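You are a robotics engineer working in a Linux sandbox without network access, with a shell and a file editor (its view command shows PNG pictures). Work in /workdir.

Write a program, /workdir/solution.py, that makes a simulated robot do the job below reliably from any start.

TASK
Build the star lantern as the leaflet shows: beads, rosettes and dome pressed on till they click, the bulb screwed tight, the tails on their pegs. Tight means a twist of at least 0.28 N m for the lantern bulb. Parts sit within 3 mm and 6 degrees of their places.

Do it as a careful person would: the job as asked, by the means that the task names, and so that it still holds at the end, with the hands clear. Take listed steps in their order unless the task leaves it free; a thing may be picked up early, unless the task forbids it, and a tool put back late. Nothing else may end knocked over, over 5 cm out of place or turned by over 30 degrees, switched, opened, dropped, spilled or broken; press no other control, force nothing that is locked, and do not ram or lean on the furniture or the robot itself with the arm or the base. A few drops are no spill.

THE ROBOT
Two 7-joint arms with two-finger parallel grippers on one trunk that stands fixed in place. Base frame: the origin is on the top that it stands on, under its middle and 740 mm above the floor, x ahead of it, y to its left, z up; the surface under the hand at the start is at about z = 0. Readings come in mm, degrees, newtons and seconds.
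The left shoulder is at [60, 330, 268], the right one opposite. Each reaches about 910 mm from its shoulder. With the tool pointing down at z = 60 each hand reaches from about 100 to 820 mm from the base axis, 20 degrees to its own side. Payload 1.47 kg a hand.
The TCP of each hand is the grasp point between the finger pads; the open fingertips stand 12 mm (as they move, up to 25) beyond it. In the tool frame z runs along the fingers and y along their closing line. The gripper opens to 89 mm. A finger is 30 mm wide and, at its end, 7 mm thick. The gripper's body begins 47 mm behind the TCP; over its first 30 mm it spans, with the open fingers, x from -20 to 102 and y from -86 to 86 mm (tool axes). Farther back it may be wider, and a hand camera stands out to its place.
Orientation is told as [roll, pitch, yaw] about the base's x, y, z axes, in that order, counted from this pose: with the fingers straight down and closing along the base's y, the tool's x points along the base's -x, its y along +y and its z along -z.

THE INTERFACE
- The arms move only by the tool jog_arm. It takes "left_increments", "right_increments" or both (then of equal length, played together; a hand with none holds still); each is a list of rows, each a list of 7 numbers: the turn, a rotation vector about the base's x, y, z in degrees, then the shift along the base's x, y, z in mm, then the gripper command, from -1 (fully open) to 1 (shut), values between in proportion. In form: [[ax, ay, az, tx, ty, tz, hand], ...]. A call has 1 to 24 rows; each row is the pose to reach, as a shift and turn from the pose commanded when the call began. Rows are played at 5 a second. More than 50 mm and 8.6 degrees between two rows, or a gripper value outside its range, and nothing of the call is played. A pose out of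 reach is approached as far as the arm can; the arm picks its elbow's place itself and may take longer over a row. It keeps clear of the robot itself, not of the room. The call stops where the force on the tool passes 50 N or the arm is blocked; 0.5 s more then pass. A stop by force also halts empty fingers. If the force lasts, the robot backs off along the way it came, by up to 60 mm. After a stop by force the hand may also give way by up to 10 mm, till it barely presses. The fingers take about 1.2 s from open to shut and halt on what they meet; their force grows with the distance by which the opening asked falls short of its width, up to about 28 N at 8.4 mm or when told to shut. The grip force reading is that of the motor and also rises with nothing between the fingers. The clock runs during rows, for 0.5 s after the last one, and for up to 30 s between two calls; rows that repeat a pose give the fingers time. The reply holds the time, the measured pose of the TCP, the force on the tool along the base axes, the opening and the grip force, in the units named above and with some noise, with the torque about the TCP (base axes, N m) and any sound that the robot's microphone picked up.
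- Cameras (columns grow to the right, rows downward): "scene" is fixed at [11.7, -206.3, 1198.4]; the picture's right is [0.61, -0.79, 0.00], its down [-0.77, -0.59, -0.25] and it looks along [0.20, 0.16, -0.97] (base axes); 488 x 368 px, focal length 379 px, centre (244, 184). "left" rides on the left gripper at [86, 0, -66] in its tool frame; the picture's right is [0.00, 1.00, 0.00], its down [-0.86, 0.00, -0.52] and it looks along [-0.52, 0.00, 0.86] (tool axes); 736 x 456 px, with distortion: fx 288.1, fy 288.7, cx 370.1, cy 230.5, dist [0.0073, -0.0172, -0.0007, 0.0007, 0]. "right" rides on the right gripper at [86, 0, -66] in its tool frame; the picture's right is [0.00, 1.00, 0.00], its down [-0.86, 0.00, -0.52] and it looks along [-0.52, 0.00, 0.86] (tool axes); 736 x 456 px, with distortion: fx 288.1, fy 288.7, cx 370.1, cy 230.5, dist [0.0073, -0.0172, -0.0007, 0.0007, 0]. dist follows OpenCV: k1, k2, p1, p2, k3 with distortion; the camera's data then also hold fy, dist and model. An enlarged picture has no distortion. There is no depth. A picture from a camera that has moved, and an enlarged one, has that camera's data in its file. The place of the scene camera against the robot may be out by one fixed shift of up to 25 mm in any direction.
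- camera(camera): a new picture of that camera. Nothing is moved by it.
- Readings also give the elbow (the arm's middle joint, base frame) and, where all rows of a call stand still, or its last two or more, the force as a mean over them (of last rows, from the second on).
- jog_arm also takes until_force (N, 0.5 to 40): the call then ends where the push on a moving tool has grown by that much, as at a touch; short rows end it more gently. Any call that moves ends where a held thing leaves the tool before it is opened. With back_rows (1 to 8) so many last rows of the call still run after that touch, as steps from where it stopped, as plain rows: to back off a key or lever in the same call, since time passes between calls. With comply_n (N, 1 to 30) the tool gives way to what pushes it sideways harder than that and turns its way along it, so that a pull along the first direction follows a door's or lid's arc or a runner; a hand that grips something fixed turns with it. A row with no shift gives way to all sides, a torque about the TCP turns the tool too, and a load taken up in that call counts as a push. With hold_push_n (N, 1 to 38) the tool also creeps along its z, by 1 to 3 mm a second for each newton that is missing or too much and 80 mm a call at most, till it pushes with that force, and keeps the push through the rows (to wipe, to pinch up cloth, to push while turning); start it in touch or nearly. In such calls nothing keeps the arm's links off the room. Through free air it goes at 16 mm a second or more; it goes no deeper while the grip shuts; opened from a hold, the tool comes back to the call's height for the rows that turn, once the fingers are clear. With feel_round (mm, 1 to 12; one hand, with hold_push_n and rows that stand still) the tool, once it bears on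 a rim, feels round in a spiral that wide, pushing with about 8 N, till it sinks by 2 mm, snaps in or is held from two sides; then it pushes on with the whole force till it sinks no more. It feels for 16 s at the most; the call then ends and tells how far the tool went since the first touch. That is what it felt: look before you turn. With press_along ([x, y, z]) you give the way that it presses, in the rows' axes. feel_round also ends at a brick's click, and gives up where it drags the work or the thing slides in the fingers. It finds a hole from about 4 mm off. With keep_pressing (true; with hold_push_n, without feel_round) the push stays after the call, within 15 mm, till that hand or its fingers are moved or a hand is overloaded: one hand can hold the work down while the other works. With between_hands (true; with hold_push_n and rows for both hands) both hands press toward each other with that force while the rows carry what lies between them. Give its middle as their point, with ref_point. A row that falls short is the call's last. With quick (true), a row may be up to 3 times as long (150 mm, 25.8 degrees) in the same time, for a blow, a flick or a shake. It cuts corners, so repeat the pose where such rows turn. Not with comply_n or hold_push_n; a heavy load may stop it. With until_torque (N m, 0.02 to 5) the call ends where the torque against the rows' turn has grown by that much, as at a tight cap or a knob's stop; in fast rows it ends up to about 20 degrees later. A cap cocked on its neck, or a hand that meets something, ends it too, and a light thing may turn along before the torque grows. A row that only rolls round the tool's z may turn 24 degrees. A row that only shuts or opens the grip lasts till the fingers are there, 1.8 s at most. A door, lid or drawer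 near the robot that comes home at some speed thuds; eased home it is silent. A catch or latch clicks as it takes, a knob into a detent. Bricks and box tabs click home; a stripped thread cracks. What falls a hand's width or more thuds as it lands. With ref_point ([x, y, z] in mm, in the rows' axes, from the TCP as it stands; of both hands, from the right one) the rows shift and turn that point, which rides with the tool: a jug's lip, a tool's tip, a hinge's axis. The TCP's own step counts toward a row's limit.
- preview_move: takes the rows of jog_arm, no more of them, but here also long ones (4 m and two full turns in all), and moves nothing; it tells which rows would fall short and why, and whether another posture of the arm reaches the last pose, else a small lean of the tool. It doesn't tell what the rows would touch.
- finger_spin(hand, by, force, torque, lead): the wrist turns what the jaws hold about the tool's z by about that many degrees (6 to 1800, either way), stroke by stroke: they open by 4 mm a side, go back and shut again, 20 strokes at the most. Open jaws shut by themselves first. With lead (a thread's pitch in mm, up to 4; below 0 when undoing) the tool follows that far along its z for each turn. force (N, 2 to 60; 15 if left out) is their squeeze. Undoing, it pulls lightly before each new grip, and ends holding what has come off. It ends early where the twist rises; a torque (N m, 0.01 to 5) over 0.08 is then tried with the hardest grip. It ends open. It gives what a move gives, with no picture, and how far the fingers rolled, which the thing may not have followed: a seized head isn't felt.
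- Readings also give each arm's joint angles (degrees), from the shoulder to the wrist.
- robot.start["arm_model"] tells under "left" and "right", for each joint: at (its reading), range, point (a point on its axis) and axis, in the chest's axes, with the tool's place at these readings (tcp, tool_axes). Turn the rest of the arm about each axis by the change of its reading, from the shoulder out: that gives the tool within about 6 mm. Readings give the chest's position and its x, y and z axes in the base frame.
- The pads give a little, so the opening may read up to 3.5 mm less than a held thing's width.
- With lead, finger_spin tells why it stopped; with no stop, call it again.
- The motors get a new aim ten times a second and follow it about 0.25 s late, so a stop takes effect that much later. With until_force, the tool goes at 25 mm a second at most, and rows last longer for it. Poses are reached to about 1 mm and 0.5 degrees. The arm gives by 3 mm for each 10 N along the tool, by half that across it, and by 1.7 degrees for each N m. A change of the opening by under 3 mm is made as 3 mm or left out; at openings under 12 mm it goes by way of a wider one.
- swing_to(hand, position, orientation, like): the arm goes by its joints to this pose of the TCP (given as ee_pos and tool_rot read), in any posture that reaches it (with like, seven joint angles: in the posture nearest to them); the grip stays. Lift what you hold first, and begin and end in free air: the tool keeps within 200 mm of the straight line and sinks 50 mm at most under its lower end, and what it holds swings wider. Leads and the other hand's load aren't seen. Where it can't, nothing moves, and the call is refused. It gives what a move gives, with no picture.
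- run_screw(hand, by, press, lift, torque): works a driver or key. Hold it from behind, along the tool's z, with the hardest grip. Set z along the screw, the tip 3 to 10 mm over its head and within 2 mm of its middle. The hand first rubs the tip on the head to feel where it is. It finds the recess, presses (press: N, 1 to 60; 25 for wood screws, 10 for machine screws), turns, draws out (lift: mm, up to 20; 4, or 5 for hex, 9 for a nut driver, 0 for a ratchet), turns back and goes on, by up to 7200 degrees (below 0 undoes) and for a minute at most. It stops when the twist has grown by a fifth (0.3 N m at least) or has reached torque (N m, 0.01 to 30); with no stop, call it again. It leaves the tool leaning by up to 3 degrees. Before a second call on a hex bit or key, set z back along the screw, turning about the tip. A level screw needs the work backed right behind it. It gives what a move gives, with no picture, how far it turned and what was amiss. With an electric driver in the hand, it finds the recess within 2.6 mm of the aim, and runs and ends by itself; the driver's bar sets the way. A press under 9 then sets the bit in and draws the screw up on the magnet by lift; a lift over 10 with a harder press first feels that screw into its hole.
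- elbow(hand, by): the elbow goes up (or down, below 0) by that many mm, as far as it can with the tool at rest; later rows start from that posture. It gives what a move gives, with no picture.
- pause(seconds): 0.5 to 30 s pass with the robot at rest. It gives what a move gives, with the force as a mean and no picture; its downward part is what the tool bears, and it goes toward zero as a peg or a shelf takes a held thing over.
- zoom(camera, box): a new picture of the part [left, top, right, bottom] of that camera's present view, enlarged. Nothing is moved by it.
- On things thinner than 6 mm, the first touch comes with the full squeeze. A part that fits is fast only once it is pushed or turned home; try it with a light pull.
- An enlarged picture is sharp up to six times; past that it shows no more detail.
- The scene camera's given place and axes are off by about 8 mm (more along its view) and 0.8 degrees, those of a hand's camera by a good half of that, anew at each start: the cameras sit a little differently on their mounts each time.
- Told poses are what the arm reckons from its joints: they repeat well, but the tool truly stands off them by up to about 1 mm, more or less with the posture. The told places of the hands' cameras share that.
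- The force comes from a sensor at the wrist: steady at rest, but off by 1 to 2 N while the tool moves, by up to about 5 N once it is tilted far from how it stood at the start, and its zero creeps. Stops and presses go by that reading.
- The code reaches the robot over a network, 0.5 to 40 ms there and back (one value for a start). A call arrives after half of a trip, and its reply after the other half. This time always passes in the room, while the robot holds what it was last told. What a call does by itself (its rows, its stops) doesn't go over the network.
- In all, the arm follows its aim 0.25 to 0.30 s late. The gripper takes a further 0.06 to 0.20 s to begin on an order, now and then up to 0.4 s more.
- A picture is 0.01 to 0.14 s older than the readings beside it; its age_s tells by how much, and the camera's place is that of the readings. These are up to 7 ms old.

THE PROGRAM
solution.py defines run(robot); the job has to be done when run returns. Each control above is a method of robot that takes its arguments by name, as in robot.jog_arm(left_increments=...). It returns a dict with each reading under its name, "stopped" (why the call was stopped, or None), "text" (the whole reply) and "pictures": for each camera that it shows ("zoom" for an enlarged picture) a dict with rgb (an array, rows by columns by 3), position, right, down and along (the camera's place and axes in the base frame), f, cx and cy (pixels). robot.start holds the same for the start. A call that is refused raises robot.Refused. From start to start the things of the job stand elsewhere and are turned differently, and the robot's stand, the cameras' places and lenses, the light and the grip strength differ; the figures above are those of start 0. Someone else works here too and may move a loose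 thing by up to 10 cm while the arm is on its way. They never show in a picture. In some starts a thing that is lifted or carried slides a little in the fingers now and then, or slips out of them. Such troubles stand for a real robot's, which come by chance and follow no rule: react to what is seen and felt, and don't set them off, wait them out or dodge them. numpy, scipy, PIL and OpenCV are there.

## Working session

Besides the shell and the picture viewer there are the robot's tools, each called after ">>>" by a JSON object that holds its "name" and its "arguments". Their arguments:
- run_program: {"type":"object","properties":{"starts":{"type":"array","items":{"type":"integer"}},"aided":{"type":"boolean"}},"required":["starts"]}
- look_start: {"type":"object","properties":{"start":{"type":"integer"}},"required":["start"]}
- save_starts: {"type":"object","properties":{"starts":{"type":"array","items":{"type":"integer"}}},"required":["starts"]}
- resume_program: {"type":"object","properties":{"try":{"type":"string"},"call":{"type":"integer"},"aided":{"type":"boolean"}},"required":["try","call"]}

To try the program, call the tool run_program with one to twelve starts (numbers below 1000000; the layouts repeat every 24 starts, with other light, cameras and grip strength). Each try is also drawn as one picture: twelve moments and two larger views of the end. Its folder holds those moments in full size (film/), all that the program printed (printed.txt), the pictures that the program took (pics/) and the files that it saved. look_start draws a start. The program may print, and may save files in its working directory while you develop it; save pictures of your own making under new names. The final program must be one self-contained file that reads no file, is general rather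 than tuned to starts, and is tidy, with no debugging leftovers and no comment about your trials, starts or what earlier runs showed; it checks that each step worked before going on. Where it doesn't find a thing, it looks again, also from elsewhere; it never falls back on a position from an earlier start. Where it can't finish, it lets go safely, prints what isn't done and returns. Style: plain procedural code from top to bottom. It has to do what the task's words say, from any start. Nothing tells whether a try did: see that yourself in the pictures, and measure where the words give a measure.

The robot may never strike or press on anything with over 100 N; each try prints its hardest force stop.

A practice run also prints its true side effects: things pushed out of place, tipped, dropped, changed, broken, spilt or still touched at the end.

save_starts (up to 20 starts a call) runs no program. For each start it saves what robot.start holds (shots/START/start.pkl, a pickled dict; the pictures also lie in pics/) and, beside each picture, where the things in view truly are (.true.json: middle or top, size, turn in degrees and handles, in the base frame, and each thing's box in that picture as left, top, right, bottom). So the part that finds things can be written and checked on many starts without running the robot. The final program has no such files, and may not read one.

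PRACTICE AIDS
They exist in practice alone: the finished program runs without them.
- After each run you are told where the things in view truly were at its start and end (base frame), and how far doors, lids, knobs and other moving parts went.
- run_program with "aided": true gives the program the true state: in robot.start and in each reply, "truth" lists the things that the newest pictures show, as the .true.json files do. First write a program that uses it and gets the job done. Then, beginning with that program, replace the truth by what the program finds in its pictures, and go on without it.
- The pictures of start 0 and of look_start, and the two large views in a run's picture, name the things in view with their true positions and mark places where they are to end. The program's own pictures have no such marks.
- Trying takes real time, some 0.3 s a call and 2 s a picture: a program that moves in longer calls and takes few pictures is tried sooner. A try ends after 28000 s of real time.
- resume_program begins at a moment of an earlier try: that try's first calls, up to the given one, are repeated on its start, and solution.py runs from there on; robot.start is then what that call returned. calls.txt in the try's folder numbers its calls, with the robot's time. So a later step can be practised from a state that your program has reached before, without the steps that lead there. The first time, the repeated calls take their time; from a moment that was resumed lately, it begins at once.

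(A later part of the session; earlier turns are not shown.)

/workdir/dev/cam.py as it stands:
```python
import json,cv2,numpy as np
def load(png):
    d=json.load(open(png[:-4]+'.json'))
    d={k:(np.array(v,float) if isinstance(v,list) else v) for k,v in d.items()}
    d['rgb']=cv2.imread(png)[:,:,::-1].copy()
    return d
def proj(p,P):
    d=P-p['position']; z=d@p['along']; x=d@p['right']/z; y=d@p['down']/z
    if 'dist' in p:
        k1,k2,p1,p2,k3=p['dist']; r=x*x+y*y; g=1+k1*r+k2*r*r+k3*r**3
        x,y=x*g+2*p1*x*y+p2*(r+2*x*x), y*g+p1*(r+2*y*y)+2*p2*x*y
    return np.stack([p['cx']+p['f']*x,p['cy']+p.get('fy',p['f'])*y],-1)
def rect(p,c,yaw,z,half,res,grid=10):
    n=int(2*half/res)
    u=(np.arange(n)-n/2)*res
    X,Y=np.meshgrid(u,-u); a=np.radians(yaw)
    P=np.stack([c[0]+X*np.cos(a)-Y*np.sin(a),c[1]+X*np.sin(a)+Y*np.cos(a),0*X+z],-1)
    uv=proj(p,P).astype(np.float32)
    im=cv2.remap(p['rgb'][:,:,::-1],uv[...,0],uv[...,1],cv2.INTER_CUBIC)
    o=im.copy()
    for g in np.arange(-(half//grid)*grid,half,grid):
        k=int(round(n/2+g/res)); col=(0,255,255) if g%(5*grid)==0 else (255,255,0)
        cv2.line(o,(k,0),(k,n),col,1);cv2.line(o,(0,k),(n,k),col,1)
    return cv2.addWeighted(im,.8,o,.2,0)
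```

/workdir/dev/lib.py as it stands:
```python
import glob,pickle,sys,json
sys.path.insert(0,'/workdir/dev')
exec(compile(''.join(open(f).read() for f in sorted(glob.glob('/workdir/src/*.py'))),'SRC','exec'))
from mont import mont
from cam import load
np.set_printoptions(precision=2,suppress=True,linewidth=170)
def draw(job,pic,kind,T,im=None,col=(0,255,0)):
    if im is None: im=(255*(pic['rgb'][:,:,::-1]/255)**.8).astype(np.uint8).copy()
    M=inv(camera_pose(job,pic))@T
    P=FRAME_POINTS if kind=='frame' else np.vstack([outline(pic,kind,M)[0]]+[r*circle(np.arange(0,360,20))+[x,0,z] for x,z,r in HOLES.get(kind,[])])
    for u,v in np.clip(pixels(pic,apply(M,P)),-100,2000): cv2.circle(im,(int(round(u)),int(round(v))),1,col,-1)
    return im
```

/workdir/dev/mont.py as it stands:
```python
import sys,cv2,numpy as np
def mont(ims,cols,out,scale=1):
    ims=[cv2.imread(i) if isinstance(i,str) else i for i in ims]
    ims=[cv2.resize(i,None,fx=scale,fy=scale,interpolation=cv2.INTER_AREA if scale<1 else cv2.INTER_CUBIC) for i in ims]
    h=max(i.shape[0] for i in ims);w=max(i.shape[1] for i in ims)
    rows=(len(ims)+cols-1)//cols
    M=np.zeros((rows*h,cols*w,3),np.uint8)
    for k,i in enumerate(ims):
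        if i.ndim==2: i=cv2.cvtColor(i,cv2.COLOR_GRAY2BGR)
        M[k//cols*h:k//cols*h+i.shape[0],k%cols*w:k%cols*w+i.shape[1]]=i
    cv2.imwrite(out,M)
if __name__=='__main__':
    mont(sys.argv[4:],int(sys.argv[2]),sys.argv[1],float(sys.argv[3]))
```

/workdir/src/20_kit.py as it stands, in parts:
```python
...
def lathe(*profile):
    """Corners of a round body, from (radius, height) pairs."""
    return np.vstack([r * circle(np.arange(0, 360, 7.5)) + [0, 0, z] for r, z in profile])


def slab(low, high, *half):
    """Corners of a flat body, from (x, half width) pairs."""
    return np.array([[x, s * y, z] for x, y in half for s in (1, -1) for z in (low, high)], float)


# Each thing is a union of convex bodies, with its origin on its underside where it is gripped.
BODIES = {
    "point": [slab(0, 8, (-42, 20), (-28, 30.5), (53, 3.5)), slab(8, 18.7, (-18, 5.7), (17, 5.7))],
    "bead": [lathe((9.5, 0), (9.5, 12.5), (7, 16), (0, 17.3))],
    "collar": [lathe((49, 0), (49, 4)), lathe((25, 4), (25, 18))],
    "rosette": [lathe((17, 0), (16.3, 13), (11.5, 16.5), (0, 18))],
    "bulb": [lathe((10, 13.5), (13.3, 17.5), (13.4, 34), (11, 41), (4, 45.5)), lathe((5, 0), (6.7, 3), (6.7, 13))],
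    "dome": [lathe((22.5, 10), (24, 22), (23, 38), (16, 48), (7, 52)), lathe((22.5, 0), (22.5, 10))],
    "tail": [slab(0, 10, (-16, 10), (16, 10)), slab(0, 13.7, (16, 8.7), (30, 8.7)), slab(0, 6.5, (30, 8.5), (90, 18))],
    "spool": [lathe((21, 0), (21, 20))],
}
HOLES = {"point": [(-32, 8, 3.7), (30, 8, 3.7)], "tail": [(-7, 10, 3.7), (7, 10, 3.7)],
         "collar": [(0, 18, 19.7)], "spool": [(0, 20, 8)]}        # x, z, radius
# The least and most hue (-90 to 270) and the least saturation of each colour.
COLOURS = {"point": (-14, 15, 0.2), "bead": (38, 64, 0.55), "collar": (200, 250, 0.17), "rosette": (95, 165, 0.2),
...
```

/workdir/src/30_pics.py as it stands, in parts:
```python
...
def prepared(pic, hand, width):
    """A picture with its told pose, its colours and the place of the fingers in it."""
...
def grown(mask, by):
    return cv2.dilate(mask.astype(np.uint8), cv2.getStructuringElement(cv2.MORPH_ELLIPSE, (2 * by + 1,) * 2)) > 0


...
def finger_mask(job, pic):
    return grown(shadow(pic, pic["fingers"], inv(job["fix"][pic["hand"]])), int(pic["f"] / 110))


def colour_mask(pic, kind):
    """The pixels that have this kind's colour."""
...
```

View /workdir/start0/pics/000_scene.png

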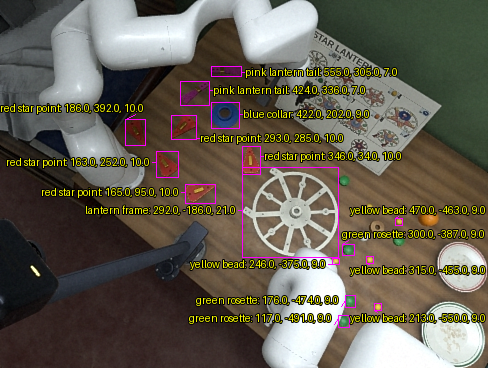

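View /workdir/start0/pics/000_left.png

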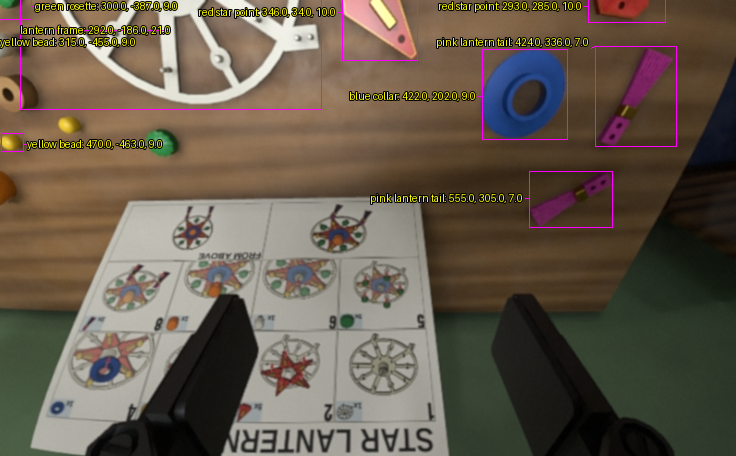

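```bash
cd /workdir && ls runs/007_start24 runs/007_start24/pics shots/0 shots/0/pics start0 start0/pics; python3 -c "
import pickle
t=pickle.load(open('runs/007_start24/truth.pkl','rb'))
for x in t: print(x)
"; cat dev/t2.py
```

```text
runs/007_start24:
calls.txt
film
film.png
pics
printed.txt
solution.py
truth.pkl

runs/007_start24/pics:
000_left.json
000_left.png
000_right.json
000_right.png
000_scene.json
000_scene.png
007_left.json
007_left.png
009_left.json
009_left.png
012_left.json
012_left.png
014_left.json
014_left.png
018_right.json
018_right.png
020_right.json
020_right.png
022_right.json
022_right.png
025_right.json
025_right.png
029_right.json
029_right.png
031_right.json
031_right.png
034_right.json
034_right.png

shots/0:
pics
start.pkl

shots/0/pics:
000_left.json
000_left.png
000_left.true.json
000_right.json
000_right.png
000_right.true.json
000_scene.json
000_scene.png
000_scene.true.json

start0:
pics

start0/pics:
000_left.json
000_left.png
000_right.json
000_right.png
000_scene.json
000_scene.png
{'name': 'lantern frame', 'centre': [292.0, -186.0, 21.0], 'size': [274.0, 279.0, 41.0], 'yaw': -176.0, 'tilt': 0, 'foot_top_z': [0.0, 41.0]}
{'name': 'red star point', 'centre': [293.0, 285.0, 10.0], 'size': [95.0, 61.0, 19.0], 'yaw': 176.0, 'tilt': 0, 'foot_top_z': [0.0, 19.0]}
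{'name': 'red star point', 'centre': [165.0, 95.0, 10.0], 'size': [95.0, 61.0, 19.0], 'yaw': -32.0, 'tilt': 0, 'foot_top_z': [0.0, 19.0]}
{'name': 'red star point', 'centre': [163.0, 252.0, 10.0], 'size': [95.0, 61.0, 19.0], 'yaw': 74.0, 'tilt': 0, 'foot_top_z': [0.0, 19.0]}
{'name': 'red star point', 'centre': [186.0, 392.0, 10.0], 'size': [95.0, 61.0, 19.0], 'yaw': -111.0, 'tilt': 0, 'foot_top_z': [0.0, 19.0]}
{'name': 'red star point', 'centre': [346.0, 34.0, 10.0], 'size': [95.0, 61.0, 19.0], 'yaw': 43.0, 'tilt': 0, 'foot_top_z': [0.0, 19.0]}
{'name': 'blue collar', 'centre': [422.0, 202.0, 9.0], 'size': [98.0, 98.0, 18.0], 'yaw': -9.0, 'tilt': 0, 'foot_top_z': [0.0, 18.0]}
{'name': 'pink lantern tail', 'centre': [555.0, 305.0, 7.0], 'size': [106.0, 36.0, 14.0], 'yaw': -52.0, 'tilt': 0, 'foot_top_z': [0.0, 14.0]}
{'name': 'pink lantern tail', 'centre': [424.0, 336.0, 7.0], 'size': [106.0, 36.0, 14.0], 'yaw': 166.0, 'tilt': 0, 'foot_top_z': [0.0, 14.0]}
{'name': 'yellow bead', 'centre': [470.0, -463.0, 9.0], 'size': [19.0, 19.0, 17.0], 'yaw': -60.0, 'tilt': 0, 'foot_top_z': [0.0, 17.0]}
{'name': 'green rosette', 'centre': [176.0, -474.0, 9.0], 'size': [34.0, 34.0, 18.0], 'yaw': -47.0, 'tilt': 0, 'foot_top_z': [0.0, 18.0]}
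{'name': 'yellow bead', 'centre': [315.0, -455.0, 9.0], 'size': [19.0, 19.0, 17.0], 'yaw': 168.0, 'tilt': 0, 'foot_top_z': [0.0, 17.0]}
{'name': 'green rosette', 'centre': [300.0, -387.0, 9.0], 'size': [34.0, 34.0, 18.0], 'yaw': 127.0, 'tilt': 0, 'foot_top_z': [0.0, 18.0]}
{'name': 'yellow bead', 'centre': [246.0, -375.0, 9.0], 'size': [19.0, 19.0, 17.0], 'yaw': 176.0, 'tilt': 0, 'foot_top_z': [0.0, 17.0]}
{'name': 'green rosette', 'centre': [117.0, -491.0, 9.0], 'size': [34.0, 34.0, 18.0], 'yaw': -170.0, 'tilt': 0, 'foot_top_z': [0.0, 18.0]}
{'name': 'yellow bead', 'centre': [213.0, -550.0, 9.0], 'size': [19.0, 19.0, 17.0], 'yaw': -78.0, 'tilt': 0, 'foot_top_z': [0.0, 17.0]}
{'name': 'lantern frame', 'centre': [292.0, -186.0, 21.0], 'size': [274.0, 279.0, 41.0], 'yaw': -176.0, 'tilt': 0, 'foot_top_z': [0.0, 41.0]}
{'name': 'red star point', 'centre': [293.0, 285.0, 10.0], 'size': [95.0, 61.0, 19.0], 'yaw': 176.0, 'tilt': 0, 'foot_top_z': [0.0, 19.0]}
{'name': 'red star point', 'centre': [165.0, 95.0, 10.0], 'size': [95.0, 61.0, 19.0], 'yaw': -32.0, 'tilt': 0, 'foot_top_z': [0.0, 19.0]}
{'name': 'red star point', 'centre': [163.0, 252.0, 10.0], 'size': [95.0, 61.0, 19.0], 'yaw': 74.0, 'tilt': 0, 'foot_top_z': [0.0, 19.0]}
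{'name': 'red star point', 'centre': [186.0, 392.0, 10.0], 'size': [95.0, 61.0, 19.0], 'yaw': -111.0, 'tilt': 0, 'foot_top_z': [0.0, 19.0]}
{'name': 'red star point', 'centre': [346.0, 34.0, 10.0], 'size': [95.0, 61.0, 19.0], 'yaw': 43.0, 'tilt': 0, 'foot_top_z': [0.0, 19.0]}
{'name': 'blue collar', 'centre': [422.0, 202.0, 9.0], 'size': [98.0, 98.0, 18.0], 'yaw': -9.0, 'tilt': 0, 'foot_top_z': [0.0, 18.0]}
{'name': 'pink lantern tail', 'centre': [555.0, 305.0, 7.0], 'size': [106.0, 36.0, 14.0], 'yaw': -52.0, 'tilt': 0, 'foot_top_z': [0.0, 14.0]}
{'name': 'pink lantern tail', 'centre': [424.0, 336.0, 7.0], 'size': [106.0, 36.0, 14.0], 'yaw': 166.0, 'tilt': 0, 'foot_top_z': [0.0, 14.0]}
{'name': 'yellow bead', 'centre': [470.0, -463.0, 9.0], 'size': [19.0, 19.0, 17.0], 'yaw': -60.0, 'tilt': 0, 'foot_top_z': [0.0, 17.0]}
{'name': 'green rosette', 'centre': [176.0, -474.0, 9.0], 'size': [34.0, 34.0, 18.0], 'yaw': -47.0, 'tilt': 0, 'foot_top_z': [0.0, 18.0]}
{'name': 'yellow bead', 'centre': [315.0, -455.0, 9.0], 'size': [19.0, 19.0, 17.0], 'yaw': 168.0, 'tilt': 0, 'foot_top_z': [0.0, 17.0]}
{'name': 'green rosette', 'centre': [300.0, -387.0, 9.0], 'size': [34.0, 34.0, 18.0], 'yaw': 127.0, 'tilt': 0, 'foot_top_z': [0.0, 18.0]}
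{'name': 'yellow bead', 'centre': [246.0, -375.0, 9.0], 'size': [19.0, 19.0, 17.0], 'yaw': 176.0, 'tilt': 0, 'foot_top_z': [0.0, 17.0]}
{'name': 'green rosette', 'centre': [117.0, -491.0, 9.0], 'size': [34.0, 34.0, 18.0], 'yaw': -170.0, 'tilt': 0, 'foot_top_z': [0.0, 18.0]}
{'name': 'yellow bead', 'centre': [213.0, -550.0, 9.0], 'size': [19.0, 19.0, 17.0], 'yaw': -78.0, 'tilt': 0, 'foot_top_z': [0.0, 17.0]}
{'name': 'lantern frame', 'centre': [292.0, -186.0, 21.0], 'size': [274.0, 279.0, 41.0], 'yaw': -176.0, 'tilt': 0, 'foot_top_z': [0.0, 41.0]}
{'name': 'red star point', 'centre': [293.0, 285.0, 10.0], 'size': [95.0, 61.0, 19.0], 'yaw': 176.0, 'tilt': 0, 'foot_top_z': [0.0, 19.0]}
{'name': 'red star point', 'centre': [165.0, 95.0, 10.0], 'size': [95.0, 61.0, 19.0], 'yaw': -32.0, 'tilt': 0, 'foot_top_z': [0.0, 19.0]}
{'name': 'red star point', 'centre': [163.0, 252.0, 10.0], 'size': [95.0, 61.0, 19.0], 'yaw': 74.0, 'tilt': 0, 'foot_top_z': [0.0, 19.0]}
{'name': 'red star point', 'centre': [186.0, 392.0, 10.0], 'size': [95.0, 61.0, 19.0], 'yaw': -111.0, 'tilt': 0, 'foot_top_z': [0.0, 19.0]}
{'name': 'red star point', 'centre': [346.0, 34.0, 10.0], 'size': [95.0, 61.0, 19.0], 'yaw': 43.0, 'tilt': 0, 'foot_top_z': [0.0, 19.0]}
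{'name': 'blue collar', 'centre': [422.0, 202.0, 9.0], 'size': [98.0, 98.0, 18.0], 'yaw': -9.0, 'tilt': 0, 'foot_top_z': [0.0, 18.0]}
{'name': 'pink lantern tail', 'centre': [555.0, 305.0, 7.0], 'size': [106.0, 36.0, 14.0], 'yaw': -52.0, 'tilt': 0, 'foot_top_z': [0.0, 14.0]}
{'name': 'pink lantern tail', 'centre': [424.0, 336.0, 7.0], 'size': [106.0, 36.0, 14.0], 'yaw': 166.0, 'tilt': 0, 'foot_top_z': [0.0, 14.0]}
{'name': 'yellow bead', 'centre': [470.0, -463.0, 9.0], 'size': [19.0, 19.0, 17.0], 'yaw': -60.0, 'tilt': 0, 'foot_top_z': [0.0, 17.0]}
{'name': 'green rosette', 'centre': [176.0, -474.0, 9.0], 'size': [34.0, 34.0, 18.0], 'yaw': -47.0, 'tilt': 0, 'foot_top_z': [0.0, 18.0]}
{'name': 'yellow bead', 'centre': [315.0, -455.0, 9.0], 'size': [19.0, 19.0, 17.0], 'yaw': 168.0, 'tilt': 0, 'foot_top_z': [0.0, 17.0]}
{'name': 'green rosette', 'centre': [300.0, -387.0, 9.0], 'size': [34.0, 34.0, 18.0], 'yaw': 127.0, 'tilt': 0, 'foot_top_z': [0.0, 18.0]}
{'name': 'yellow bead', 'centre': [246.0, -375.0, 9.0], 'size': [19.0, 19.0, 17.0], 'yaw': 176.0, 'tilt': 0, 'foot_top_z': [0.0, 17.0]}
{'name': 'green rosette', 'centre': [117.0, -491.0, 9.0], 'size': [34.0, 34.0, 18.0], 'yaw': -170.0, 'tilt': 0, 'foot_top_z': [0.0, 18.0]}
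{'name': 'yellow bead', 'centre': [213.0, -550.0, 9.0], 'size': [19.0, 19.0, 17.0], 'yaw': -78.0, 'tilt': 0, 'foot_top_z': [0.0, 17.0]}
{'name': 'lantern frame', 'centre': [292.0, -186.0, 21.0], 'size': [274.0, 279.0, 41.0], 'yaw': -176.0, 'tilt': 0, 'foot_top_z': [0.0, 41.0]}
{'name': 'red star point', 'centre': [293.0, 285.0, 10.0], 'size': [95.0, 61.0, 19.0], 'yaw': 176.0, 'tilt': 0, 'foot_top_z': [0.0, 19.0]}
{'name': 'red star point', 'centre': [165.0, 95.0, 10.0], 'size': [95.0, 61.0, 19.0], 'yaw': -32.0, 'tilt': 0, 'foot_top_z': [0.0, 19.0]}
{'name': 'red star point', 'centre': [163.0, 252.0, 10.0], 'size': [95.0, 61.0, 19.0], 'yaw': 74.0, 'tilt': 0, 'foot_top_z': [0.0, 19.0]}
{'name': 'red star point', 'centre': [186.0, 392.0, 10.0], 'size': [95.0, 61.0, 19.0], 'yaw': -111.0, 'tilt': 0, 'foot_top_z': [0.0, 19.0]}
{'name': 'red star point', 'centre': [346.0, 34.0, 10.0], 'size': [95.0, 61.0, 19.0], 'yaw': 43.0, 'tilt': 0, 'foot_top_z': [0.0, 19.0]}
{'name': 'blue collar', 'centre': [422.0, 202.0, 9.0], 'size': [98.0, 98.0, 18.0], 'yaw': -9.0, 'tilt': 0, 'foot_top_z': [0.0, 18.0]}
{'name': 'pink lantern tail', 'centre': [555.0, 305.0, 7.0], 'size': [106.0, 36.0, 14.0], 'yaw': -52.0, 'tilt': 0, 'foot_top_z': [0.0, 14.0]}
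{'name': 'pink lantern tail', 'centre': [424.0, 336.0, 7.0], 'size': [106.0, 36.0, 14.0], 'yaw': 166.0, 'tilt': 0, 'foot_top_z': [0.0, 14.0]}
{'name': 'yellow bead', 'centre': [470.0, -463.0, 9.0], 'size': [19.0, 19.0, 17.0], 'yaw': -60.0, 'tilt': 0, 'foot_top_z': [0.0, 17.0]}
{'name': 'green rosette', 'centre': [176.0, -474.0, 9.0], 'size': [34.0, 34.0, 18.0], 'yaw': -47.0, 'tilt': 0, 'foot_top_z': [0.0, 18.0]}
{'name': 'yellow bead', 'centre': [315.0, -455.0, 9.0], 'size': [19.0, 19.0, 17.0], 'yaw': 168.0, 'tilt': 0, 'foot_top_z': [0.0, 17.0]}
{'name': 'green rosette', 'centre': [300.0, -387.0, 9.0], 'size': [34.0, 34.0, 18.0], 'yaw': 127.0, 'tilt': 0, 'foot_top_z': [0.0, 18.0]}
{'name': 'yellow bead', 'centre': [246.0, -375.0, 9.0], 'size': [19.0, 19.0, 17.0], 'yaw': 176.0, 'tilt': 0, 'foot_top_z': [0.0, 17.0]}
{'name': 'green rosette', 'centre': [117.0, -491.0, 9.0], 'size': [34.0, 34.0, 18.0], 'yaw': -170.0, 'tilt': 0, 'foot_top_z': [0.0, 18.0]}
{'name': 'yellow bead', 'centre': [213.0, -550.0, 9.0], 'size': [19.0, 19.0, 17.0], 'yaw': -78.0, 'tilt': 0, 'foot_top_z': [0.0, 17.0]}
{'name': 'lantern frame', 'centre': [292.0, -186.0, 21.0], 'size': [274.0, 279.0, 41.0], 'yaw': -176.0, 'tilt': 0, 'foot_top_z': [0.0, 41.0]}
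{'name': 'red star point', 'centre': [293.0, 285.0, 10.0], 'size': [95.0, 61.0, 19.0], 'yaw': 176.0, 'tilt': 0, 'foot_top_z': [0.0, 19.0]}
{'name': 'red star point', 'centre': [165.0, 95.0, 10.0], 'size': [95.0, 61.0, 19.0], 'yaw': -32.0, 'tilt': 0, 'foot_top_z': [0.0, 19.0]}
{'name': 'red star point', 'centre': [163.0, 252.0, 10.0], 'size': [95.0, 61.0, 19.0], 'yaw': 74.0, 'tilt': 0, 'foot_top_z': [0.0, 19.0]}
{'name': 'red star point', 'centre': [186.0, 392.0, 10.0], 'size': [95.0, 61.0, 19.0], 'yaw': -111.0, 'tilt': 0, 'foot_top_z': [0.0, 19.0]}
{'name': 'red star point', 'centre': [346.0, 34.0, 10.0], 'size': [95.0, 61.0, 19.0], 'yaw': 43.0, 'tilt': 0, 'foot_top_z': [0.0, 19.0]}
{'name': 'blue collar', 'centre': [422.0, 202.0, 9.0], 'size': [98.0, 98.0, 18.0], 'yaw': -9.0, 'tilt': 0, 'foot_top_z': [0.0, 18.0]}
{'name': 'pink lantern tail', 'centre': [555.0, 305.0, 7.0], 'size': [106.0, 36.0, 14.0], 'yaw': -52.0, 'tilt': 0, 'foot_top_z': [0.0, 14.0]}
{'name': 'pink lantern tail', 'centre': [424.0, 336.0, 7.0], 'size': [106.0, 36.0, 14.0], 'yaw': 166.0, 'tilt': 0, 'foot_top_z': [0.0, 14.0]}
{'name': 'yellow bead', 'centre': [470.0, -463.0, 9.0], 'size': [19.0, 19.0, 17.0], 'yaw': -60.0, 'tilt': 0, 'foot_top_z': [0.0, 17.0]}
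{'name': 'green rosette', 'centre': [176.0, -474.0, 9.0], 'size': [34.0, 34.0, 18.0], 'yaw': -47.0, 'tilt': 0, 'foot_top_z': [0.0, 18.0]}
{'name': 'yellow bead', 'centre': [315.0, -455.0, 9.0], 'size': [19.0, 19.0, 17.0], 'yaw': 168.0, 'tilt': 0, 'foot_top_z': [0.0, 17.0]}
{'name': 'green rosette', 'centre': [300.0, -387.0, 9.0], 'size': [34.0, 34.0, 18.0], 'yaw': 127.0, 'tilt': 0, 'foot_top_z': [0.0, 18.0]}
{'name': 'yellow bead', 'centre': [246.0, -375.0, 9.0], 'size': [19.0, 19.0, 17.0], 'yaw': 176.0, 'tilt': 0, 'foot_top_z': [0.0, 17.0]}
{'name': 'green rosette', 'centre': [117.0, -491.0, 9.0], 'size': [34.0, 34.0, 18.0], 'yaw': -170.0, 'tilt': 0, 'foot_top_z': [0.0, 18.0]}
{'name': 'yellow bead', 'centre': [213.0, -550.0, 9.0], 'size': [19.0, 19.0, 17.0], 'yaw': -78.0, 'tilt': 0, 'foot_top_z': [0.0, 17.0]}
{'name': 'lantern frame', 'centre': [292.0, -186.0, 21.0], 'size': [274.0, 279.0, 41.0], 'yaw': -176.0, 'tilt': 0, 'foot_top_z': [0.0, 41.0]}
{'name': 'red star point', 'centre': [293.0, 285.0, 10.0], 'size': [95.0, 61.0, 19.0], 'yaw': 176.0, 'tilt': 0, 'foot_top_z': [0.0, 19.0]}
{'name': 'red star point', 'centre': [165.0, 95.0, 10.0], 'size': [95.0, 61.0, 19.0], 'yaw': -32.0, 'tilt': 0, 'foot_top_z': [0.0, 19.0]}
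{'name': 'red star point', 'centre': [163.0, 252.0, 10.0], 'size': [95.0, 61.0, 19.0], 'yaw': 74.0, 'tilt': 0, 'foot_top_z': [0.0, 19.0]}
{'name': 'red star point', 'centre': [186.0, 392.0, 10.0], 'size': [95.0, 61.0, 19.0], 'yaw': -111.0, 'tilt': 0, 'foot_top_z': [0.0, 19.0]}
{'name': 'red star point', 'centre': [346.0, 34.0, 10.0], 'size': [95.0, 61.0, 19.0], 'yaw': 43.0, 'tilt': 0, 'foot_top_z': [0.0, 19.0]}
{'name': 'blue collar', 'centre': [422.0, 202.0, 9.0], 'size': [98.0, 98.0, 18.0], 'yaw': -9.0, 'tilt': 0, 'foot_top_z': [0.0, 18.0]}
{'name': 'pink lantern tail', 'centre': [555.0, 305.0, 7.0], 'size': [106.0, 36.0, 14.0], 'yaw': -52.0, 'tilt': 0, 'foot_top_z': [0.0, 14.0]}
{'name': 'pink lantern tail', 'centre': [424.0, 336.0, 7.0], 'size': [106.0, 36.0, 14.0], 'yaw': 166.0, 'tilt': 0, 'foot_top_z': [0.0, 14.0]}
{'name': 'yellow bead', 'centre': [470.0, -463.0, 9.0], 'size': [19.0, 19.0, 17.0], 'yaw': -60.0, 'tilt': 0, 'foot_top_z': [0.0, 17.0]}
{'name': 'green rosette', 'centre': [176.0, -474.0, 9.0], 'size': [34.0, 34.0, 18.0], 'yaw': -47.0, 'tilt': 0, 'foot_top_z': [0.0, 18.0]}
{'name': 'yellow bead', 'centre': [315.0, -455.0, 9.0], 'size': [19.0, 19.0, 17.0], 'yaw': 168.0, 'tilt': 0, 'foot_top_z': [0.0, 17.0]}
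{'name': 'green rosette', 'centre': [300.0, -387.0, 9.0], 'size': [34.0, 34.0, 18.0], 'yaw': 127.0, 'tilt': 0, 'foot_top_z': [0.0, 18.0]}
{'name': 'yellow bead', 'centre': [246.0, -375.0, 9.0], 'size': [19.0, 19.0, 17.0], 'yaw': 176.0, 'tilt': 0, 'foot_top_z': [0.0, 17.0]}
{'name': 'green rosette', 'centre': [117.0, -491.0, 9.0], 'size': [34.0, 34.0, 18.0], 'yaw': -170.0, 'tilt': 0, 'foot_top_z': [0.0, 18.0]}
{'name': 'yellow bead', 'centre': [213.0, -550.0, 9.0], 'size': [19.0, 19.0, 17.0], 'yaw': -78.0, 'tilt': 0, 'foot_top_z': [0.0, 17.0]}
{'name': 'lantern frame', 'centre': [292.0, -186.0, 21.0], 'size': [274.0, 279.0, 41.0], 'yaw': -176.0, 'tilt': 0, 'foot_top_z': [0.0, 41.0]}
{'name': 'red star point', 'centre': [293.0, 285.0, 10.0], 'size': [95.0, 61.0, 19.0], 'yaw': 176.0, 'tilt': 0, 'foot_top_z': [0.0, 19.0]}
{'name': 'red star point', 'centre': [165.0, 95.0, 10.0], 'size': [95.0, 61.0, 19.0], 'yaw': -32.0, 'tilt': 0, 'foot_top_z': [0.0, 19.0]}
{'name': 'red star point', 'centre': [163.0, 252.0, 10.0], 'size': [95.0, 61.0, 19.0], 'yaw': 74.0, 'tilt': 0, 'foot_top_z': [0.0, 19.0]}
{'name': 'red star point', 'centre': [186.0, 392.0, 10.0], 'size': [95.0, 61.0, 19.0], 'yaw': -111.0, 'tilt': 0, 'foot_top_z': [0.0, 19.0]}
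{'name': 'red star point', 'centre': [346.0, 34.0, 10.0], 'size': [95.0, 61.0, 19.0], 'yaw': 43.0, 'tilt': 0, 'foot_top_z': [0.0, 19.0]}
{'name': 'blue collar', 'centre': [422.0, 202.0, 9.0], 'size': [98.0, 98.0, 18.0], 'yaw': -9.0, 'tilt': 0, 'foot_top_z': [0.0, 18.0]}
{'name': 'pink lantern tail', 'centre': [555.0, 305.0, 7.0], 'size': [106.0, 36.0, 14.0], 'yaw': -52.0, 'tilt': 0, 'foot_top_z': [0.0, 14.0]}
{'name': 'pink lantern tail', 'centre': [424.0, 336.0, 7.0], 'size': [106.0, 36.0, 14.0], 'yaw': 166.0, 'tilt': 0, 'foot_top_z': [0.0, 14.0]}
{'name': 'yellow bead', 'centre': [470.0, -463.0, 9.0], 'size': [19.0, 19.0, 17.0], 'yaw': -60.0, 'tilt': 0, 'foot_top_z': [0.0, 17.0]}
{'name': 'green rosette', 'centre': [176.0, -474.0, 9.0], 'size': [34.0, 34.0, 18.0], 'yaw': -47.0, 'tilt': 0, 'foot_top_z': [0.0, 18.0]}
{'name': 'yellow bead', 'centre': [315.0, -455.0, 9.0], 'size': [19.0, 19.0, 17.0], 'yaw': 168.0, 'tilt': 0, 'foot_top_z': [0.0, 17.0]}
{'name': 'green rosette', 'centre': [300.0, -387.0, 9.0], 'size': [34.0, 34.0, 18.0], 'yaw': 127.0, 'tilt': 0, 'foot_top_z': [0.0, 18.0]}
{'name': 'yellow bead', 'centre': [246.0, -375.0, 9.0], 'size': [19.0, 19.0, 17.0], 'yaw': 176.0, 'tilt': 0, 'foot_top_z': [0.0, 17.0]}
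{'name': 'green rosette', 'centre': [117.0, -491.0, 9.0], 'size': [34.0, 34.0, 18.0], 'yaw': -170.0, 'tilt': 0, 'foot_top_z': [0.0, 18.0]}
{'name': 'yellow bead', 'centre': [213.0, -550.0, 9.0], 'size': [19.0, 19.0, 17.0], 'yaw': -78.0, 'tilt': 0, 'foot_top_z': [0.0, 17.0]}
{'name': 'lantern frame', 'centre': [292.0, -186.0, 21.0], 'size': [274.0, 279.0, 41.0], 'yaw': -176.0, 'tilt': 0, 'foot_top_z': [0.0, 41.0]}
{'name': 'red star point', 'centre': [293.0, 285.0, 10.0], 'size': [95.0, 61.0, 19.0], 'yaw': 176.0, 'tilt': 0, 'foot_top_z': [0.0, 19.0]}
{'name': 'red star point', 'centre': [165.0, 95.0, 10.0], 'size': [95.0, 61.0, 19.0], 'yaw': -32.0, 'tilt': 0, 'foot_top_z': [0.0, 19.0]}
{'name': 'red star point', 'centre': [163.0, 252.0, 10.0], 'size': [95.0, 61.0, 19.0], 'yaw': 74.0, 'tilt': 0, 'foot_top_z': [0.0, 19.0]}
{'name': 'red star point', 'centre': [186.0, 392.0, 10.0], 'size': [95.0, 61.0, 19.0], 'yaw': -111.0, 'tilt': 0, 'foot_top_z': [0.0, 19.0]}
{'name': 'red star point', 'centre': [346.0, 34.0, 10.0], 'size': [95.0, 61.0, 19.0], 'yaw': 43.0, 'tilt': 0, 'foot_top_z': [0.0, 19.0]}
{'name': 'blue collar', 'centre': [422.0, 202.0, 9.0], 'size': [98.0, 98.0, 18.0], 'yaw': -9.0, 'tilt': 0, 'foot_top_z': [0.0, 18.0]}
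{'name': 'pink lantern tail', 'centre': [555.0, 305.0, 7.0], 'size': [106.0, 36.0, 14.0], 'yaw': -52.0, 'tilt': 0, 'foot_top_z': [0.0, 14.0]}
{'name': 'pink lantern tail', 'centre': [424.0, 336.0, 7.0], 'size': [106.0, 36.0, 14.0], 'yaw': 166.0, 'tilt': 0, 'foot_top_z': [0.0, 14.0]}
{'name': 'yellow bead', 'centre': [470.0, -463.0, 9.0], 'size': [19.0, 19.0, 17.0], 'yaw': -60.0, 'tilt': 0, 'foot_top_z': [0.0, 17.0]}
{'name': 'green rosette', 'centre': [176.0, -474.0, 9.0], 'size': [34.0, 34.0, 18.0], 'yaw': -47.0, 'tilt': 0, 'foot_top_z': [0.0, 18.0]}
{'name': 'yellow bead', 'centre': [315.0, -455.0, 9.0], 'size': [19.0, 19.0, 17.0], 'yaw': 168.0, 'tilt': 0, 'foot_top_z': [0.0, 17.0]}
{'name': 'green rosette', 'centre': [300.0, -387.0, 9.0], 'size': [34.0, 34.0, 18.0], 'yaw': 127.0, 'tilt': 0, 'foot_top_z': [0.0, 18.0]}
{'name': 'yellow bead', 'centre': [246.0, -375.0, 9.0], 'size': [19.0, 19.0, 17.0], 'yaw': 176.0, 'tilt': 0, 'foot_top_z': [0.0, 17.0]}
{'name': 'green rosette', 'centre': [117.0, -491.0, 9.0], 'size': [34.0, 34.0, 18.0], 'yaw': -170.0, 'tilt': 0, 'foot_top_z': [0.0, 18.0]}
{'name': 'yellow bead', 'centre': [213.0, -550.0, 9.0], 'size': [19.0, 19.0, 17.0], 'yaw': -78.0, 'tilt': 0, 'foot_top_z': [0.0, 17.0]}
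{'name': 'lantern frame', 'centre': [292.0, -186.0, 21.0], 'size': [274.0, 279.0, 41.0], 'yaw': -176.0, 'tilt': 0, 'foot_top_z': [0.0, 41.0]}
{'name': 'red star point', 'centre': [293.0, 285.0, 10.0], 'size': [95.0, 61.0, 19.0], 'yaw': 176.0, 'tilt': 0, 'foot_top_z': [0.0, 19.0]}
{'name': 'red star point', 'centre': [165.0, 95.0, 10.0], 'size': [95.0, 61.0, 19.0], 'yaw': -32.0, 'tilt': 0, 'foot_top_z': [0.0, 19.0]}
{'name': 'red star point', 'centre': [163.0, 252.0, 10.0], 'size': [95.0, 61.0, 19.0], 'yaw': 74.0, 'tilt': 0, 'foot_top_z': [0.0, 19.0]}
{'name': 'red star point', 'centre': [186.0, 392.0, 10.0], 'size': [95.0, 61.0, 19.0], 'yaw': -111.0, 'tilt': 0, 'foot_top_z': [0.0, 19.0]}
{'name': 'red star point', 'centre': [346.0, 34.0, 10.0], 'size': [95.0, 61.0, 19.0], 'yaw': 43.0, 'tilt': 0, 'foot_top_z': [0.0, 19.0]}
{'name': 'blue collar', 'centre': [422.0, 202.0, 9.0], 'size': [98.0, 98.0, 18.0], 'yaw': -9.0, 'tilt': 0, 'foot_top_z': [0.0, 18.0]}
{'name': 'pink lantern tail', 'centre': [555.0, 305.0, 7.0], 'size': [106.0, 36.0, 14.0], 'yaw': -52.0, 'tilt': 0, 'foot_top_z': [0.0, 14.0]}
{'name': 'pink lantern tail', 'centre': [424.0, 336.0, 7.0], 'size': [106.0, 36.0, 14.0], 'yaw': 166.0, 'tilt': 0, 'foot_top_z': [0.0, 14.0]}
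{'name': 'yellow bead', 'centre': [470.0, -463.0, 9.0], 'size': [19.0, 19.0, 17.0], 'yaw': -60.0, 'tilt': 0, 'foot_top_z': [0.0, 17.0]}
{'name': 'green rosette', 'centre': [176.0, -474.0, 9.0], 'size': [34.0, 34.0, 18.0], 'yaw': -47.0, 'tilt': 0, 'foot_top_z': [0.0, 18.0]}
{'name': 'yellow bead', 'centre': [315.0, -455.0, 9.0], 'size': [19.0, 19.0, 17.0], 'yaw': 168.0, 'tilt': 0, 'foot_top_z': [0.0, 17.0]}
{'name': 'green rosette', 'centre': [300.0, -387.0, 9.0], 'size': [34.0, 34.0, 18.0], 'yaw': 127.0, 'tilt': 0, 'foot_top_z': [0.0, 18.0]}
{'name': 'yellow bead', 'centre': [246.0, -375.0, 9.0], 'size': [19.0, 19.0, 17.0], 'yaw': 176.0, 'tilt': 0, 'foot_top_z': [0.0, 17.0]}
{'name': 'green rosette', 'centre': [117.0, -491.0, 9.0], 'size': [34.0, 34.0, 18.0], 'yaw': -170.0, 'tilt': 0, 'foot_top_z': [0.0, 18.0]}
{'name': 'yellow bead', 'centre': [213.0, -550.0, 9.0], 'size': [19.0, 19.0, 17.0], 'yaw': -78.0, 'tilt': 0, 'foot_top_z': [0.0, 17.0]}
{'name': 'lantern frame', 'centre': [292.0, -186.0, 21.0], 'size': [274.0, 279.0, 41.0], 'yaw': -176.0, 'tilt': 0, 'foot_top_z': [0.0, 41.0]}
{'name': 'red star point', 'centre': [293.0, 285.0, 10.0], 'size': [95.0, 61.0, 19.0], 'yaw': 176.0, 'tilt': 0, 'foot_top_z': [0.0, 19.0]}
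{'name': 'red star point', 'centre': [165.0, 95.0, 10.0], 'size': [95.0, 61.0, 19.0], 'yaw': -32.0, 'tilt': 0, 'foot_top_z': [0.0, 19.0]}
{'name': 'red star point', 'centre': [163.0, 252.0, 10.0], 'size': [95.0, 61.0, 19.0], 'yaw': 74.0, 'tilt': 0, 'foot_top_z': [0.0, 19.0]}
{'name': 'red star point', 'centre': [186.0, 392.0, 10.0], 'size': [95.0, 61.0, 19.0], 'yaw': -111.0, 'tilt': 0, 'foot_top_z': [0.0, 19.0]}
{'name': 'red star point', 'centre': [346.0, 34.0, 10.0], 'size': [95.0, 61.0, 19.0], 'yaw': 43.0, 'tilt': 0, 'foot_top_z': [0.0, 19.0]}
{'name': 'blue collar', 'centre': [422.0, 202.0, 9.0], 'size': [98.0, 98.0, 18.0], 'yaw': -9.0, 'tilt': 0, 'foot_top_z': [0.0, 18.0]}
{'name': 'pink lantern tail', 'centre': [555.0, 305.0, 7.0], 'size': [106.0, 36.0, 14.0], 'yaw': -52.0, 'tilt': 0, 'foot_top_z': [0.0, 14.0]}
{'name': 'pink lantern tail', 'centre': [424.0, 336.0, 7.0], 'size': [106.0, 36.0, 14.0], 'yaw': 166.0, 'tilt': 0, 'foot_top_z': [0.0, 14.0]}
{'name': 'yellow bead', 'centre': [470.0, -463.0, 9.0], 'size': [19.0, 19.0, 17.0], 'yaw': -60.0, 'tilt': 0, 'foot_top_z': [0.0, 17.0]}
{'name': 'green rosette', 'centre': [176.0, -474.0, 9.0], 'size': [34.0, 34.0, 18.0], 'yaw': -47.0, 'tilt': 0, 'foot_top_z': [0.0, 18.0]}
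{'name': 'yellow bead', 'centre': [315.0, -455.0, 9.0], 'size': [19.0, 19.0, 17.0], 'yaw': 168.0, 'tilt': 0, 'foot_top_z': [0.0, 17.0]}
{'name': 'green rosette', 'centre': [300.0, -387.0, 9.0], 'size': [34.0, 34.0, 18.0], 'yaw': 127.0, 'tilt': 0, 'foot_top_z': [0.0, 18.0]}
{'name': 'yellow bead', 'centre': [246.0, -375.0, 9.0], 'size': [19.0, 19.0, 17.0], 'yaw': 176.0, 'tilt': 0, 'foot_top_z': [0.0, 17.0]}
{'name': 'green rosette', 'centre': [117.0, -491.0, 9.0], 'size': [34.0, 34.0, 18.0], 'yaw': -170.0, 'tilt': 0, 'foot_top_z': [0.0, 18.0]}
{'name': 'yellow bead', 'centre': [213.0, -550.0, 9.0], 'size': [19.0, 19.0, 17.0], 'yaw': -78.0, 'tilt': 0, 'foot_top_z': [0.0, 17.0]}
{'name': 'lantern frame', 'centre': [292.0, -186.0, 21.0], 'size': [274.0, 279.0, 41.0], 'yaw': -176.0, 'tilt': 0, 'foot_top_z': [0.0, 41.0]}
{'name': 'red star point', 'centre': [293.0, 285.0, 10.0], 'size': [95.0, 61.0, 19.0], 'yaw': 176.0, 'tilt': 0, 'foot_top_z': [0.0, 19.0]}
{'name': 'red star point', 'centre': [165.0, 95.0, 10.0], 'size': [95.0, 61.0, 19.0], 'yaw': -32.0, 'tilt': 0, 'foot_top_z': [0.0, 19.0]}
{'name': 'red star point', 'centre': [163.0, 252.0, 10.0], 'size': [95.0, 61.0, 19.0], 'yaw': 74.0, 'tilt': 0, 'foot_top_z': [0.0, 19.0]}
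{'name': 'red star point', 'centre': [186.0, 392.0, 10.0], 'size': [95.0, 61.0, 19.0], 'yaw': -111.0, 'tilt': 0, 'foot_top_z': [0.0, 19.0]}
{'name': 'red star point', 'centre': [346.0, 34.0, 10.0], 'size': [95.0, 61.0, 19.0], 'yaw': 43.0, 'tilt': 0, 'foot_top_z': [0.0, 19.0]}
{'name': 'blue collar', 'centre': [422.0, 202.0, 9.0], 'size': [98.0, 98.0, 18.0], 'yaw': -9.0, 'tilt': 0, 'foot_top_z': [0.0, 18.0]}
{'name': 'pink lantern tail', 'centre': [555.0, 305.0, 7.0], 'size': [106.0, 36.0, 14.0], 'yaw': -52.0, 'tilt': 0, 'foot_top_z': [0.0, 14.0]}
{'name': 'pink lantern tail', 'centre': [424.0, 336.0, 7.0], 'size': [106.0, 36.0, 14.0], 'yaw': 166.0, 'tilt': 0, 'foot_top_z': [0.0, 14.0]}
{'name': 'yellow bead', 'centre': [470.0, -463.0, 9.0], 'size': [19.0, 19.0, 17.0], 'yaw': -60.0, 'tilt': 0, 'foot_top_z': [0.0, 17.0]}
{'name': 'green rosette', 'centre': [176.0, -474.0, 9.0], 'size': [34.0, 34.0, 18.0], 'yaw': -47.0, 'tilt': 0, 'foot_top_z': [0.0, 18.0]}
{'name': 'yellow bead', 'centre': [315.0, -455.0, 9.0], 'size': [19.0, 19.0, 17.0], 'yaw': 168.0, 'tilt': 0, 'foot_top_z': [0.0, 17.0]}
{'name': 'green rosette', 'centre': [300.0, -387.0, 9.0], 'size': [34.0, 34.0, 18.0], 'yaw': 127.0, 'tilt': 0, 'foot_top_z': [0.0, 18.0]}
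{'name': 'yellow bead', 'centre': [246.0, -375.0, 9.0], 'size': [19.0, 19.0, 17.0], 'yaw': 176.0, 'tilt': 0, 'foot_top_z': [0.0, 17.0]}
{'name': 'green rosette', 'centre': [117.0, -491.0, 9.0], 'size': [34.0, 34.0, 18.0], 'yaw': -170.0, 'tilt': 0, 'foot_top_z': [0.0, 18.0]}
{'name': 'yellow bead', 'centre': [213.0, -550.0, 9.0], 'size': [19.0, 19.0, 17.0], 'yaw': -78.0, 'tilt': 0, 'foot_top_z': [0.0, 17.0]}
from lib import *
D=pickle.load(open('/workdir/dev/D2.pkl','rb'))
G={'point':pose(346,34,0,43)@pose(-4.3),'tail':pose(424,336,0,166)@pose(-39.4,-1.5),'collar':pose(422,202),'bead':pose(246,-375),'rosette':pose(300,-387),'bulb':pose(356,-398),'dome':pose(512,-525)}
PAR={'point':([-42,20,-28,30.5,53,3.5,8,-18,17,3.7],lambda p:([slab(0,p[6],p[0:2],p[2:4],p[4:6]),slab(8,18.7,(p[7],5.7),(p[8],5.7))],[(-32,p[6],p[9]),(30,p[6],p[9])])),
'tail':([10,-16,16,10,13.7,8.7,30,8.5,90,18,6.5,3.7],lambda p:([slab(0,p[0],(p[1],p[3]),(p[2],p[3])),slab(0,p[4],(p[2],p[5]),(p[6],p[5])),slab(0,p[10],(p[6],p[7]),(p[8],p[9]))],[(-7,p[0],p[11]),(7,p[0],p[11])])),
'collar':([49,4,25,18,19.7],lambda p:([lathe((p[0],0),(p[0],p[1])),lathe((p[2],4),(p[2],p[3]))],[(0,p[3],p[4])])),
'bead':([9.5,9.5,12.5,7,16,17.3],lambda p:([lathe((p[0],0),p[1:3],p[3:5],(0,p[5]))],[])),
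'rosette':([17,16.3,13,11.5,16.5],lambda p:([lathe((p[0],0),p[1:3],p[3:5],(0,18))],[])),
'bulb':([10,13.5,13.3,17.5,13.4,34,11,41,4,45.5,5,6.7],lambda p:([lathe(*np.reshape(p[:10],(-1,2))),lathe((p[10],0),(p[11],3),(p[11],13))],[])),
'dome':([22.5,10,24,22,23,38,16,48,7,52,22.5],lambda p:([lathe(*np.reshape(p[:10],(-1,2))),lathe((p[10],0),p[0:2])],[]))}
ims=[]
for kind in sys.argv[1:]:
    V=[]
    for i,d in enumerate(D):
        if kind in d['zoom']:
            pic=prepared(d['zoom'][kind],d['hand'],89); V.append((i,pic,{'fix':{d['hand']:inv(pic['told'])@d['C']}}))
    if kind=='dome':
        i,pic,job=V[-1]; m=colour_mask(pic,kind); G[kind]=pose(*point_at(job,pic,np.argwhere(m).mean(0)[::-1],25)[:2]); print(G[kind][:3,3])
    p0,make=PAR[kind]; p=np.array(p0,float); T=G[kind]
    for it in range(4):
        BODIES[kind],HOLES[kind]=make(p); obs=[]
        for i,pic,job in V:
            Ti,q=fit_part(job,pic,kind,T,[5,5,1,.2,.2,5 if kind in('point','tail') else .01])
            if it==3:
                Tf,_=fit_part(job,pic,kind,T,[5,5,5,3,3,5 if kind in('point','tail') else .01])
                print(i,round(q,2),to_vector(inv(T)@Ti),to_vector(inv(T)@Tf)); ims.append(draw(job,pic,kind,Ti))
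            if q<.3: continue
            M=inv(camera_pose(job,pic))@Ti; P,n=outline(pic,kind,M); uv=pixels(pic,apply(M,P))
            o,f,_=find_edges(pic['light'],in_sight(job,pic),uv,n,5 if it<2 else 3); Q=(uv+n*o[:,None])[f]; HQ=[]
            for x,z,r in HOLES[kind]:
                c=circle(np.arange(0,360,15)); P=r*c+[x,0,z]; n=flat_normals(pic,M,P,c); uv=pixels(pic,apply(M,P)); o,f,_=find_edges(pic['light'],in_sight(job,pic),uv,n,3); HQ.append(((uv+n*o[:,None])[f],n[f],c[f]))
            obs.append((pic,inv(camera_pose(job,pic)),Q,HQ,D[i]['exact']))
        def res(x):
            B,H=make(x[:len(p)]); y=x[len(p):]; out=[(x[:len(p)]-p0)*.5]
            for j,(pic,Ci,Q,HQ,ex) in enumerate(obs):
                w=y[3+3*j:6+3*j]; M=Ci@T@pose(y[0]+w[0],y[1]+w[1],w[2],y[2]); dist=[]
                for b in B:
                    h=cv2.convexHull(pixels(pic,apply(M,b)).astype(np.float32),returnPoints=False)[:,0]; h=pixels(pic,apply(M,b))[h]; s=np.roll(h,-1,0)-h; n=s[:,::-1]*[1,-1]/(norm(s,axis=1)[:,None]+1e-9)
                    dist.append(((Q[:,None]-h)*n).sum(2).max(1))
                out+=[np.min(dist,0),np.repeat(w*(1.5 if ex else .3),10),y[2:3]*.01]
                for (hx,z,r),(q,n,c) in zip(H,HQ): out.append(((pixels(pic,apply(M,r*c+[hx,0,z]))-q)*n).sum(1))
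            return np.concatenate(out)
        s=least_squares(res,np.r_[p,np.zeros(3+3*len(obs))],loss='cauchy',f_scale=.8,max_nfev=15); p=s.x[:len(p)]; y=s.x[len(p):]; T=T@pose(y[0],y[1],0,y[2])
    print(kind,p,T[:2,3],np.median(abs(s.fun)))
mont(ims,5,'/workdir/pics/a.png',.5)
```

```bash
cd /workdir && python3 - <<'E'
import re
s=open('src/20_kit.py').read()
a=s.index('BODIES = {'); b=s.index('# The least and most hue')
s=s[:a]+'''BODIES = {
    "point": [slab(0, 8, (-41.6, 20), (-27.7, 30.4), (52.5, 3.55)), slab(8, 19, (-17.5, 6), (16.5, 6))],
    "bead": [lathe((9.5, 0), (9.5, 12.1), (7.1, 15.7), (0, 17.2))],
    "collar": [lathe((49, 0), (49, 3.1)), lathe((25, 3.1), (25, 18))],
    "rosette": [lathe((17, 0), (16.6, 12), (13.2, 14.9), (0, 18))],
    "bulb": [lathe((11, 15), (13.5, 18), (13.5, 35), (11, 42), (5, 46)), lathe((4, 0), (6.75, 3), (6.75, 15))],
    "dome": [lathe((23.6, 10), (25.5, 22), (24.5, 36), (16.5, 47), (8, 51.2)), lathe((23.55, 0), (23.6, 10))],
    "tail": [slab(0, 9.3, (-16, 10), (16, 10)), slab(0, 13.5, (16, 8), (30, 8)), slab(0, 5.5, (30, 8.7), (90, 17.85))],
    "spool": [lathe((21, 0), (21, 20))],
}
HOLES = {"point": [(-32, 8, 3.77), (30, 8, 3.77)], "tail": [(-7, 9.3, 3.78), (7, 9.3, 3.78)],
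         "collar": [(0, 18, 19.75)], "spool": [(0, 20, 8)]}        # x, z, radius
'''+s[b:]
open('src/20_kit.py','w').write(s)
E
cat > dev/t3.py <<'E'
from lib import *
# show masks
ims=[]
for s,n in ((24,4),(29,1),(37,5)):
    d=glob.glob(f'/workdir/runs/00[78]_start{s}')[0]
    f=[f for f in sorted(glob.glob(d+'/pics/*.png')) if '000_' not in f][n]
    hand='left' if 'left' in f else 'right'
    pic=prepared(load(f),hand,89); job={'fix':{hand:np.eye(4)}}
    im=pic['rgb'][:,:,::-1].copy(); m=np.zeros_like(im)
    for k,c in (('wood',(40,70,110)),('spool',(0,40,60)),('frame',(255,255,255)),('point',(0,0,255)),('bead',(0,255,255)),('collar',(255,0,0)),('rosette',(0,255,0)),('dome',(0,140,255)),('tail',(255,0,255))):
        m[colour_mask(pic,k)]=c
    fm=finger_mask(job,pic); e=grown(fm,1)&~fm; im[e]=(0,255,0)
    ims+=[im,m]
mont(ims,2,'/workdir/pics/a.png',.9)
E
python3 dev/t3.py
```

```text
(no output)
```

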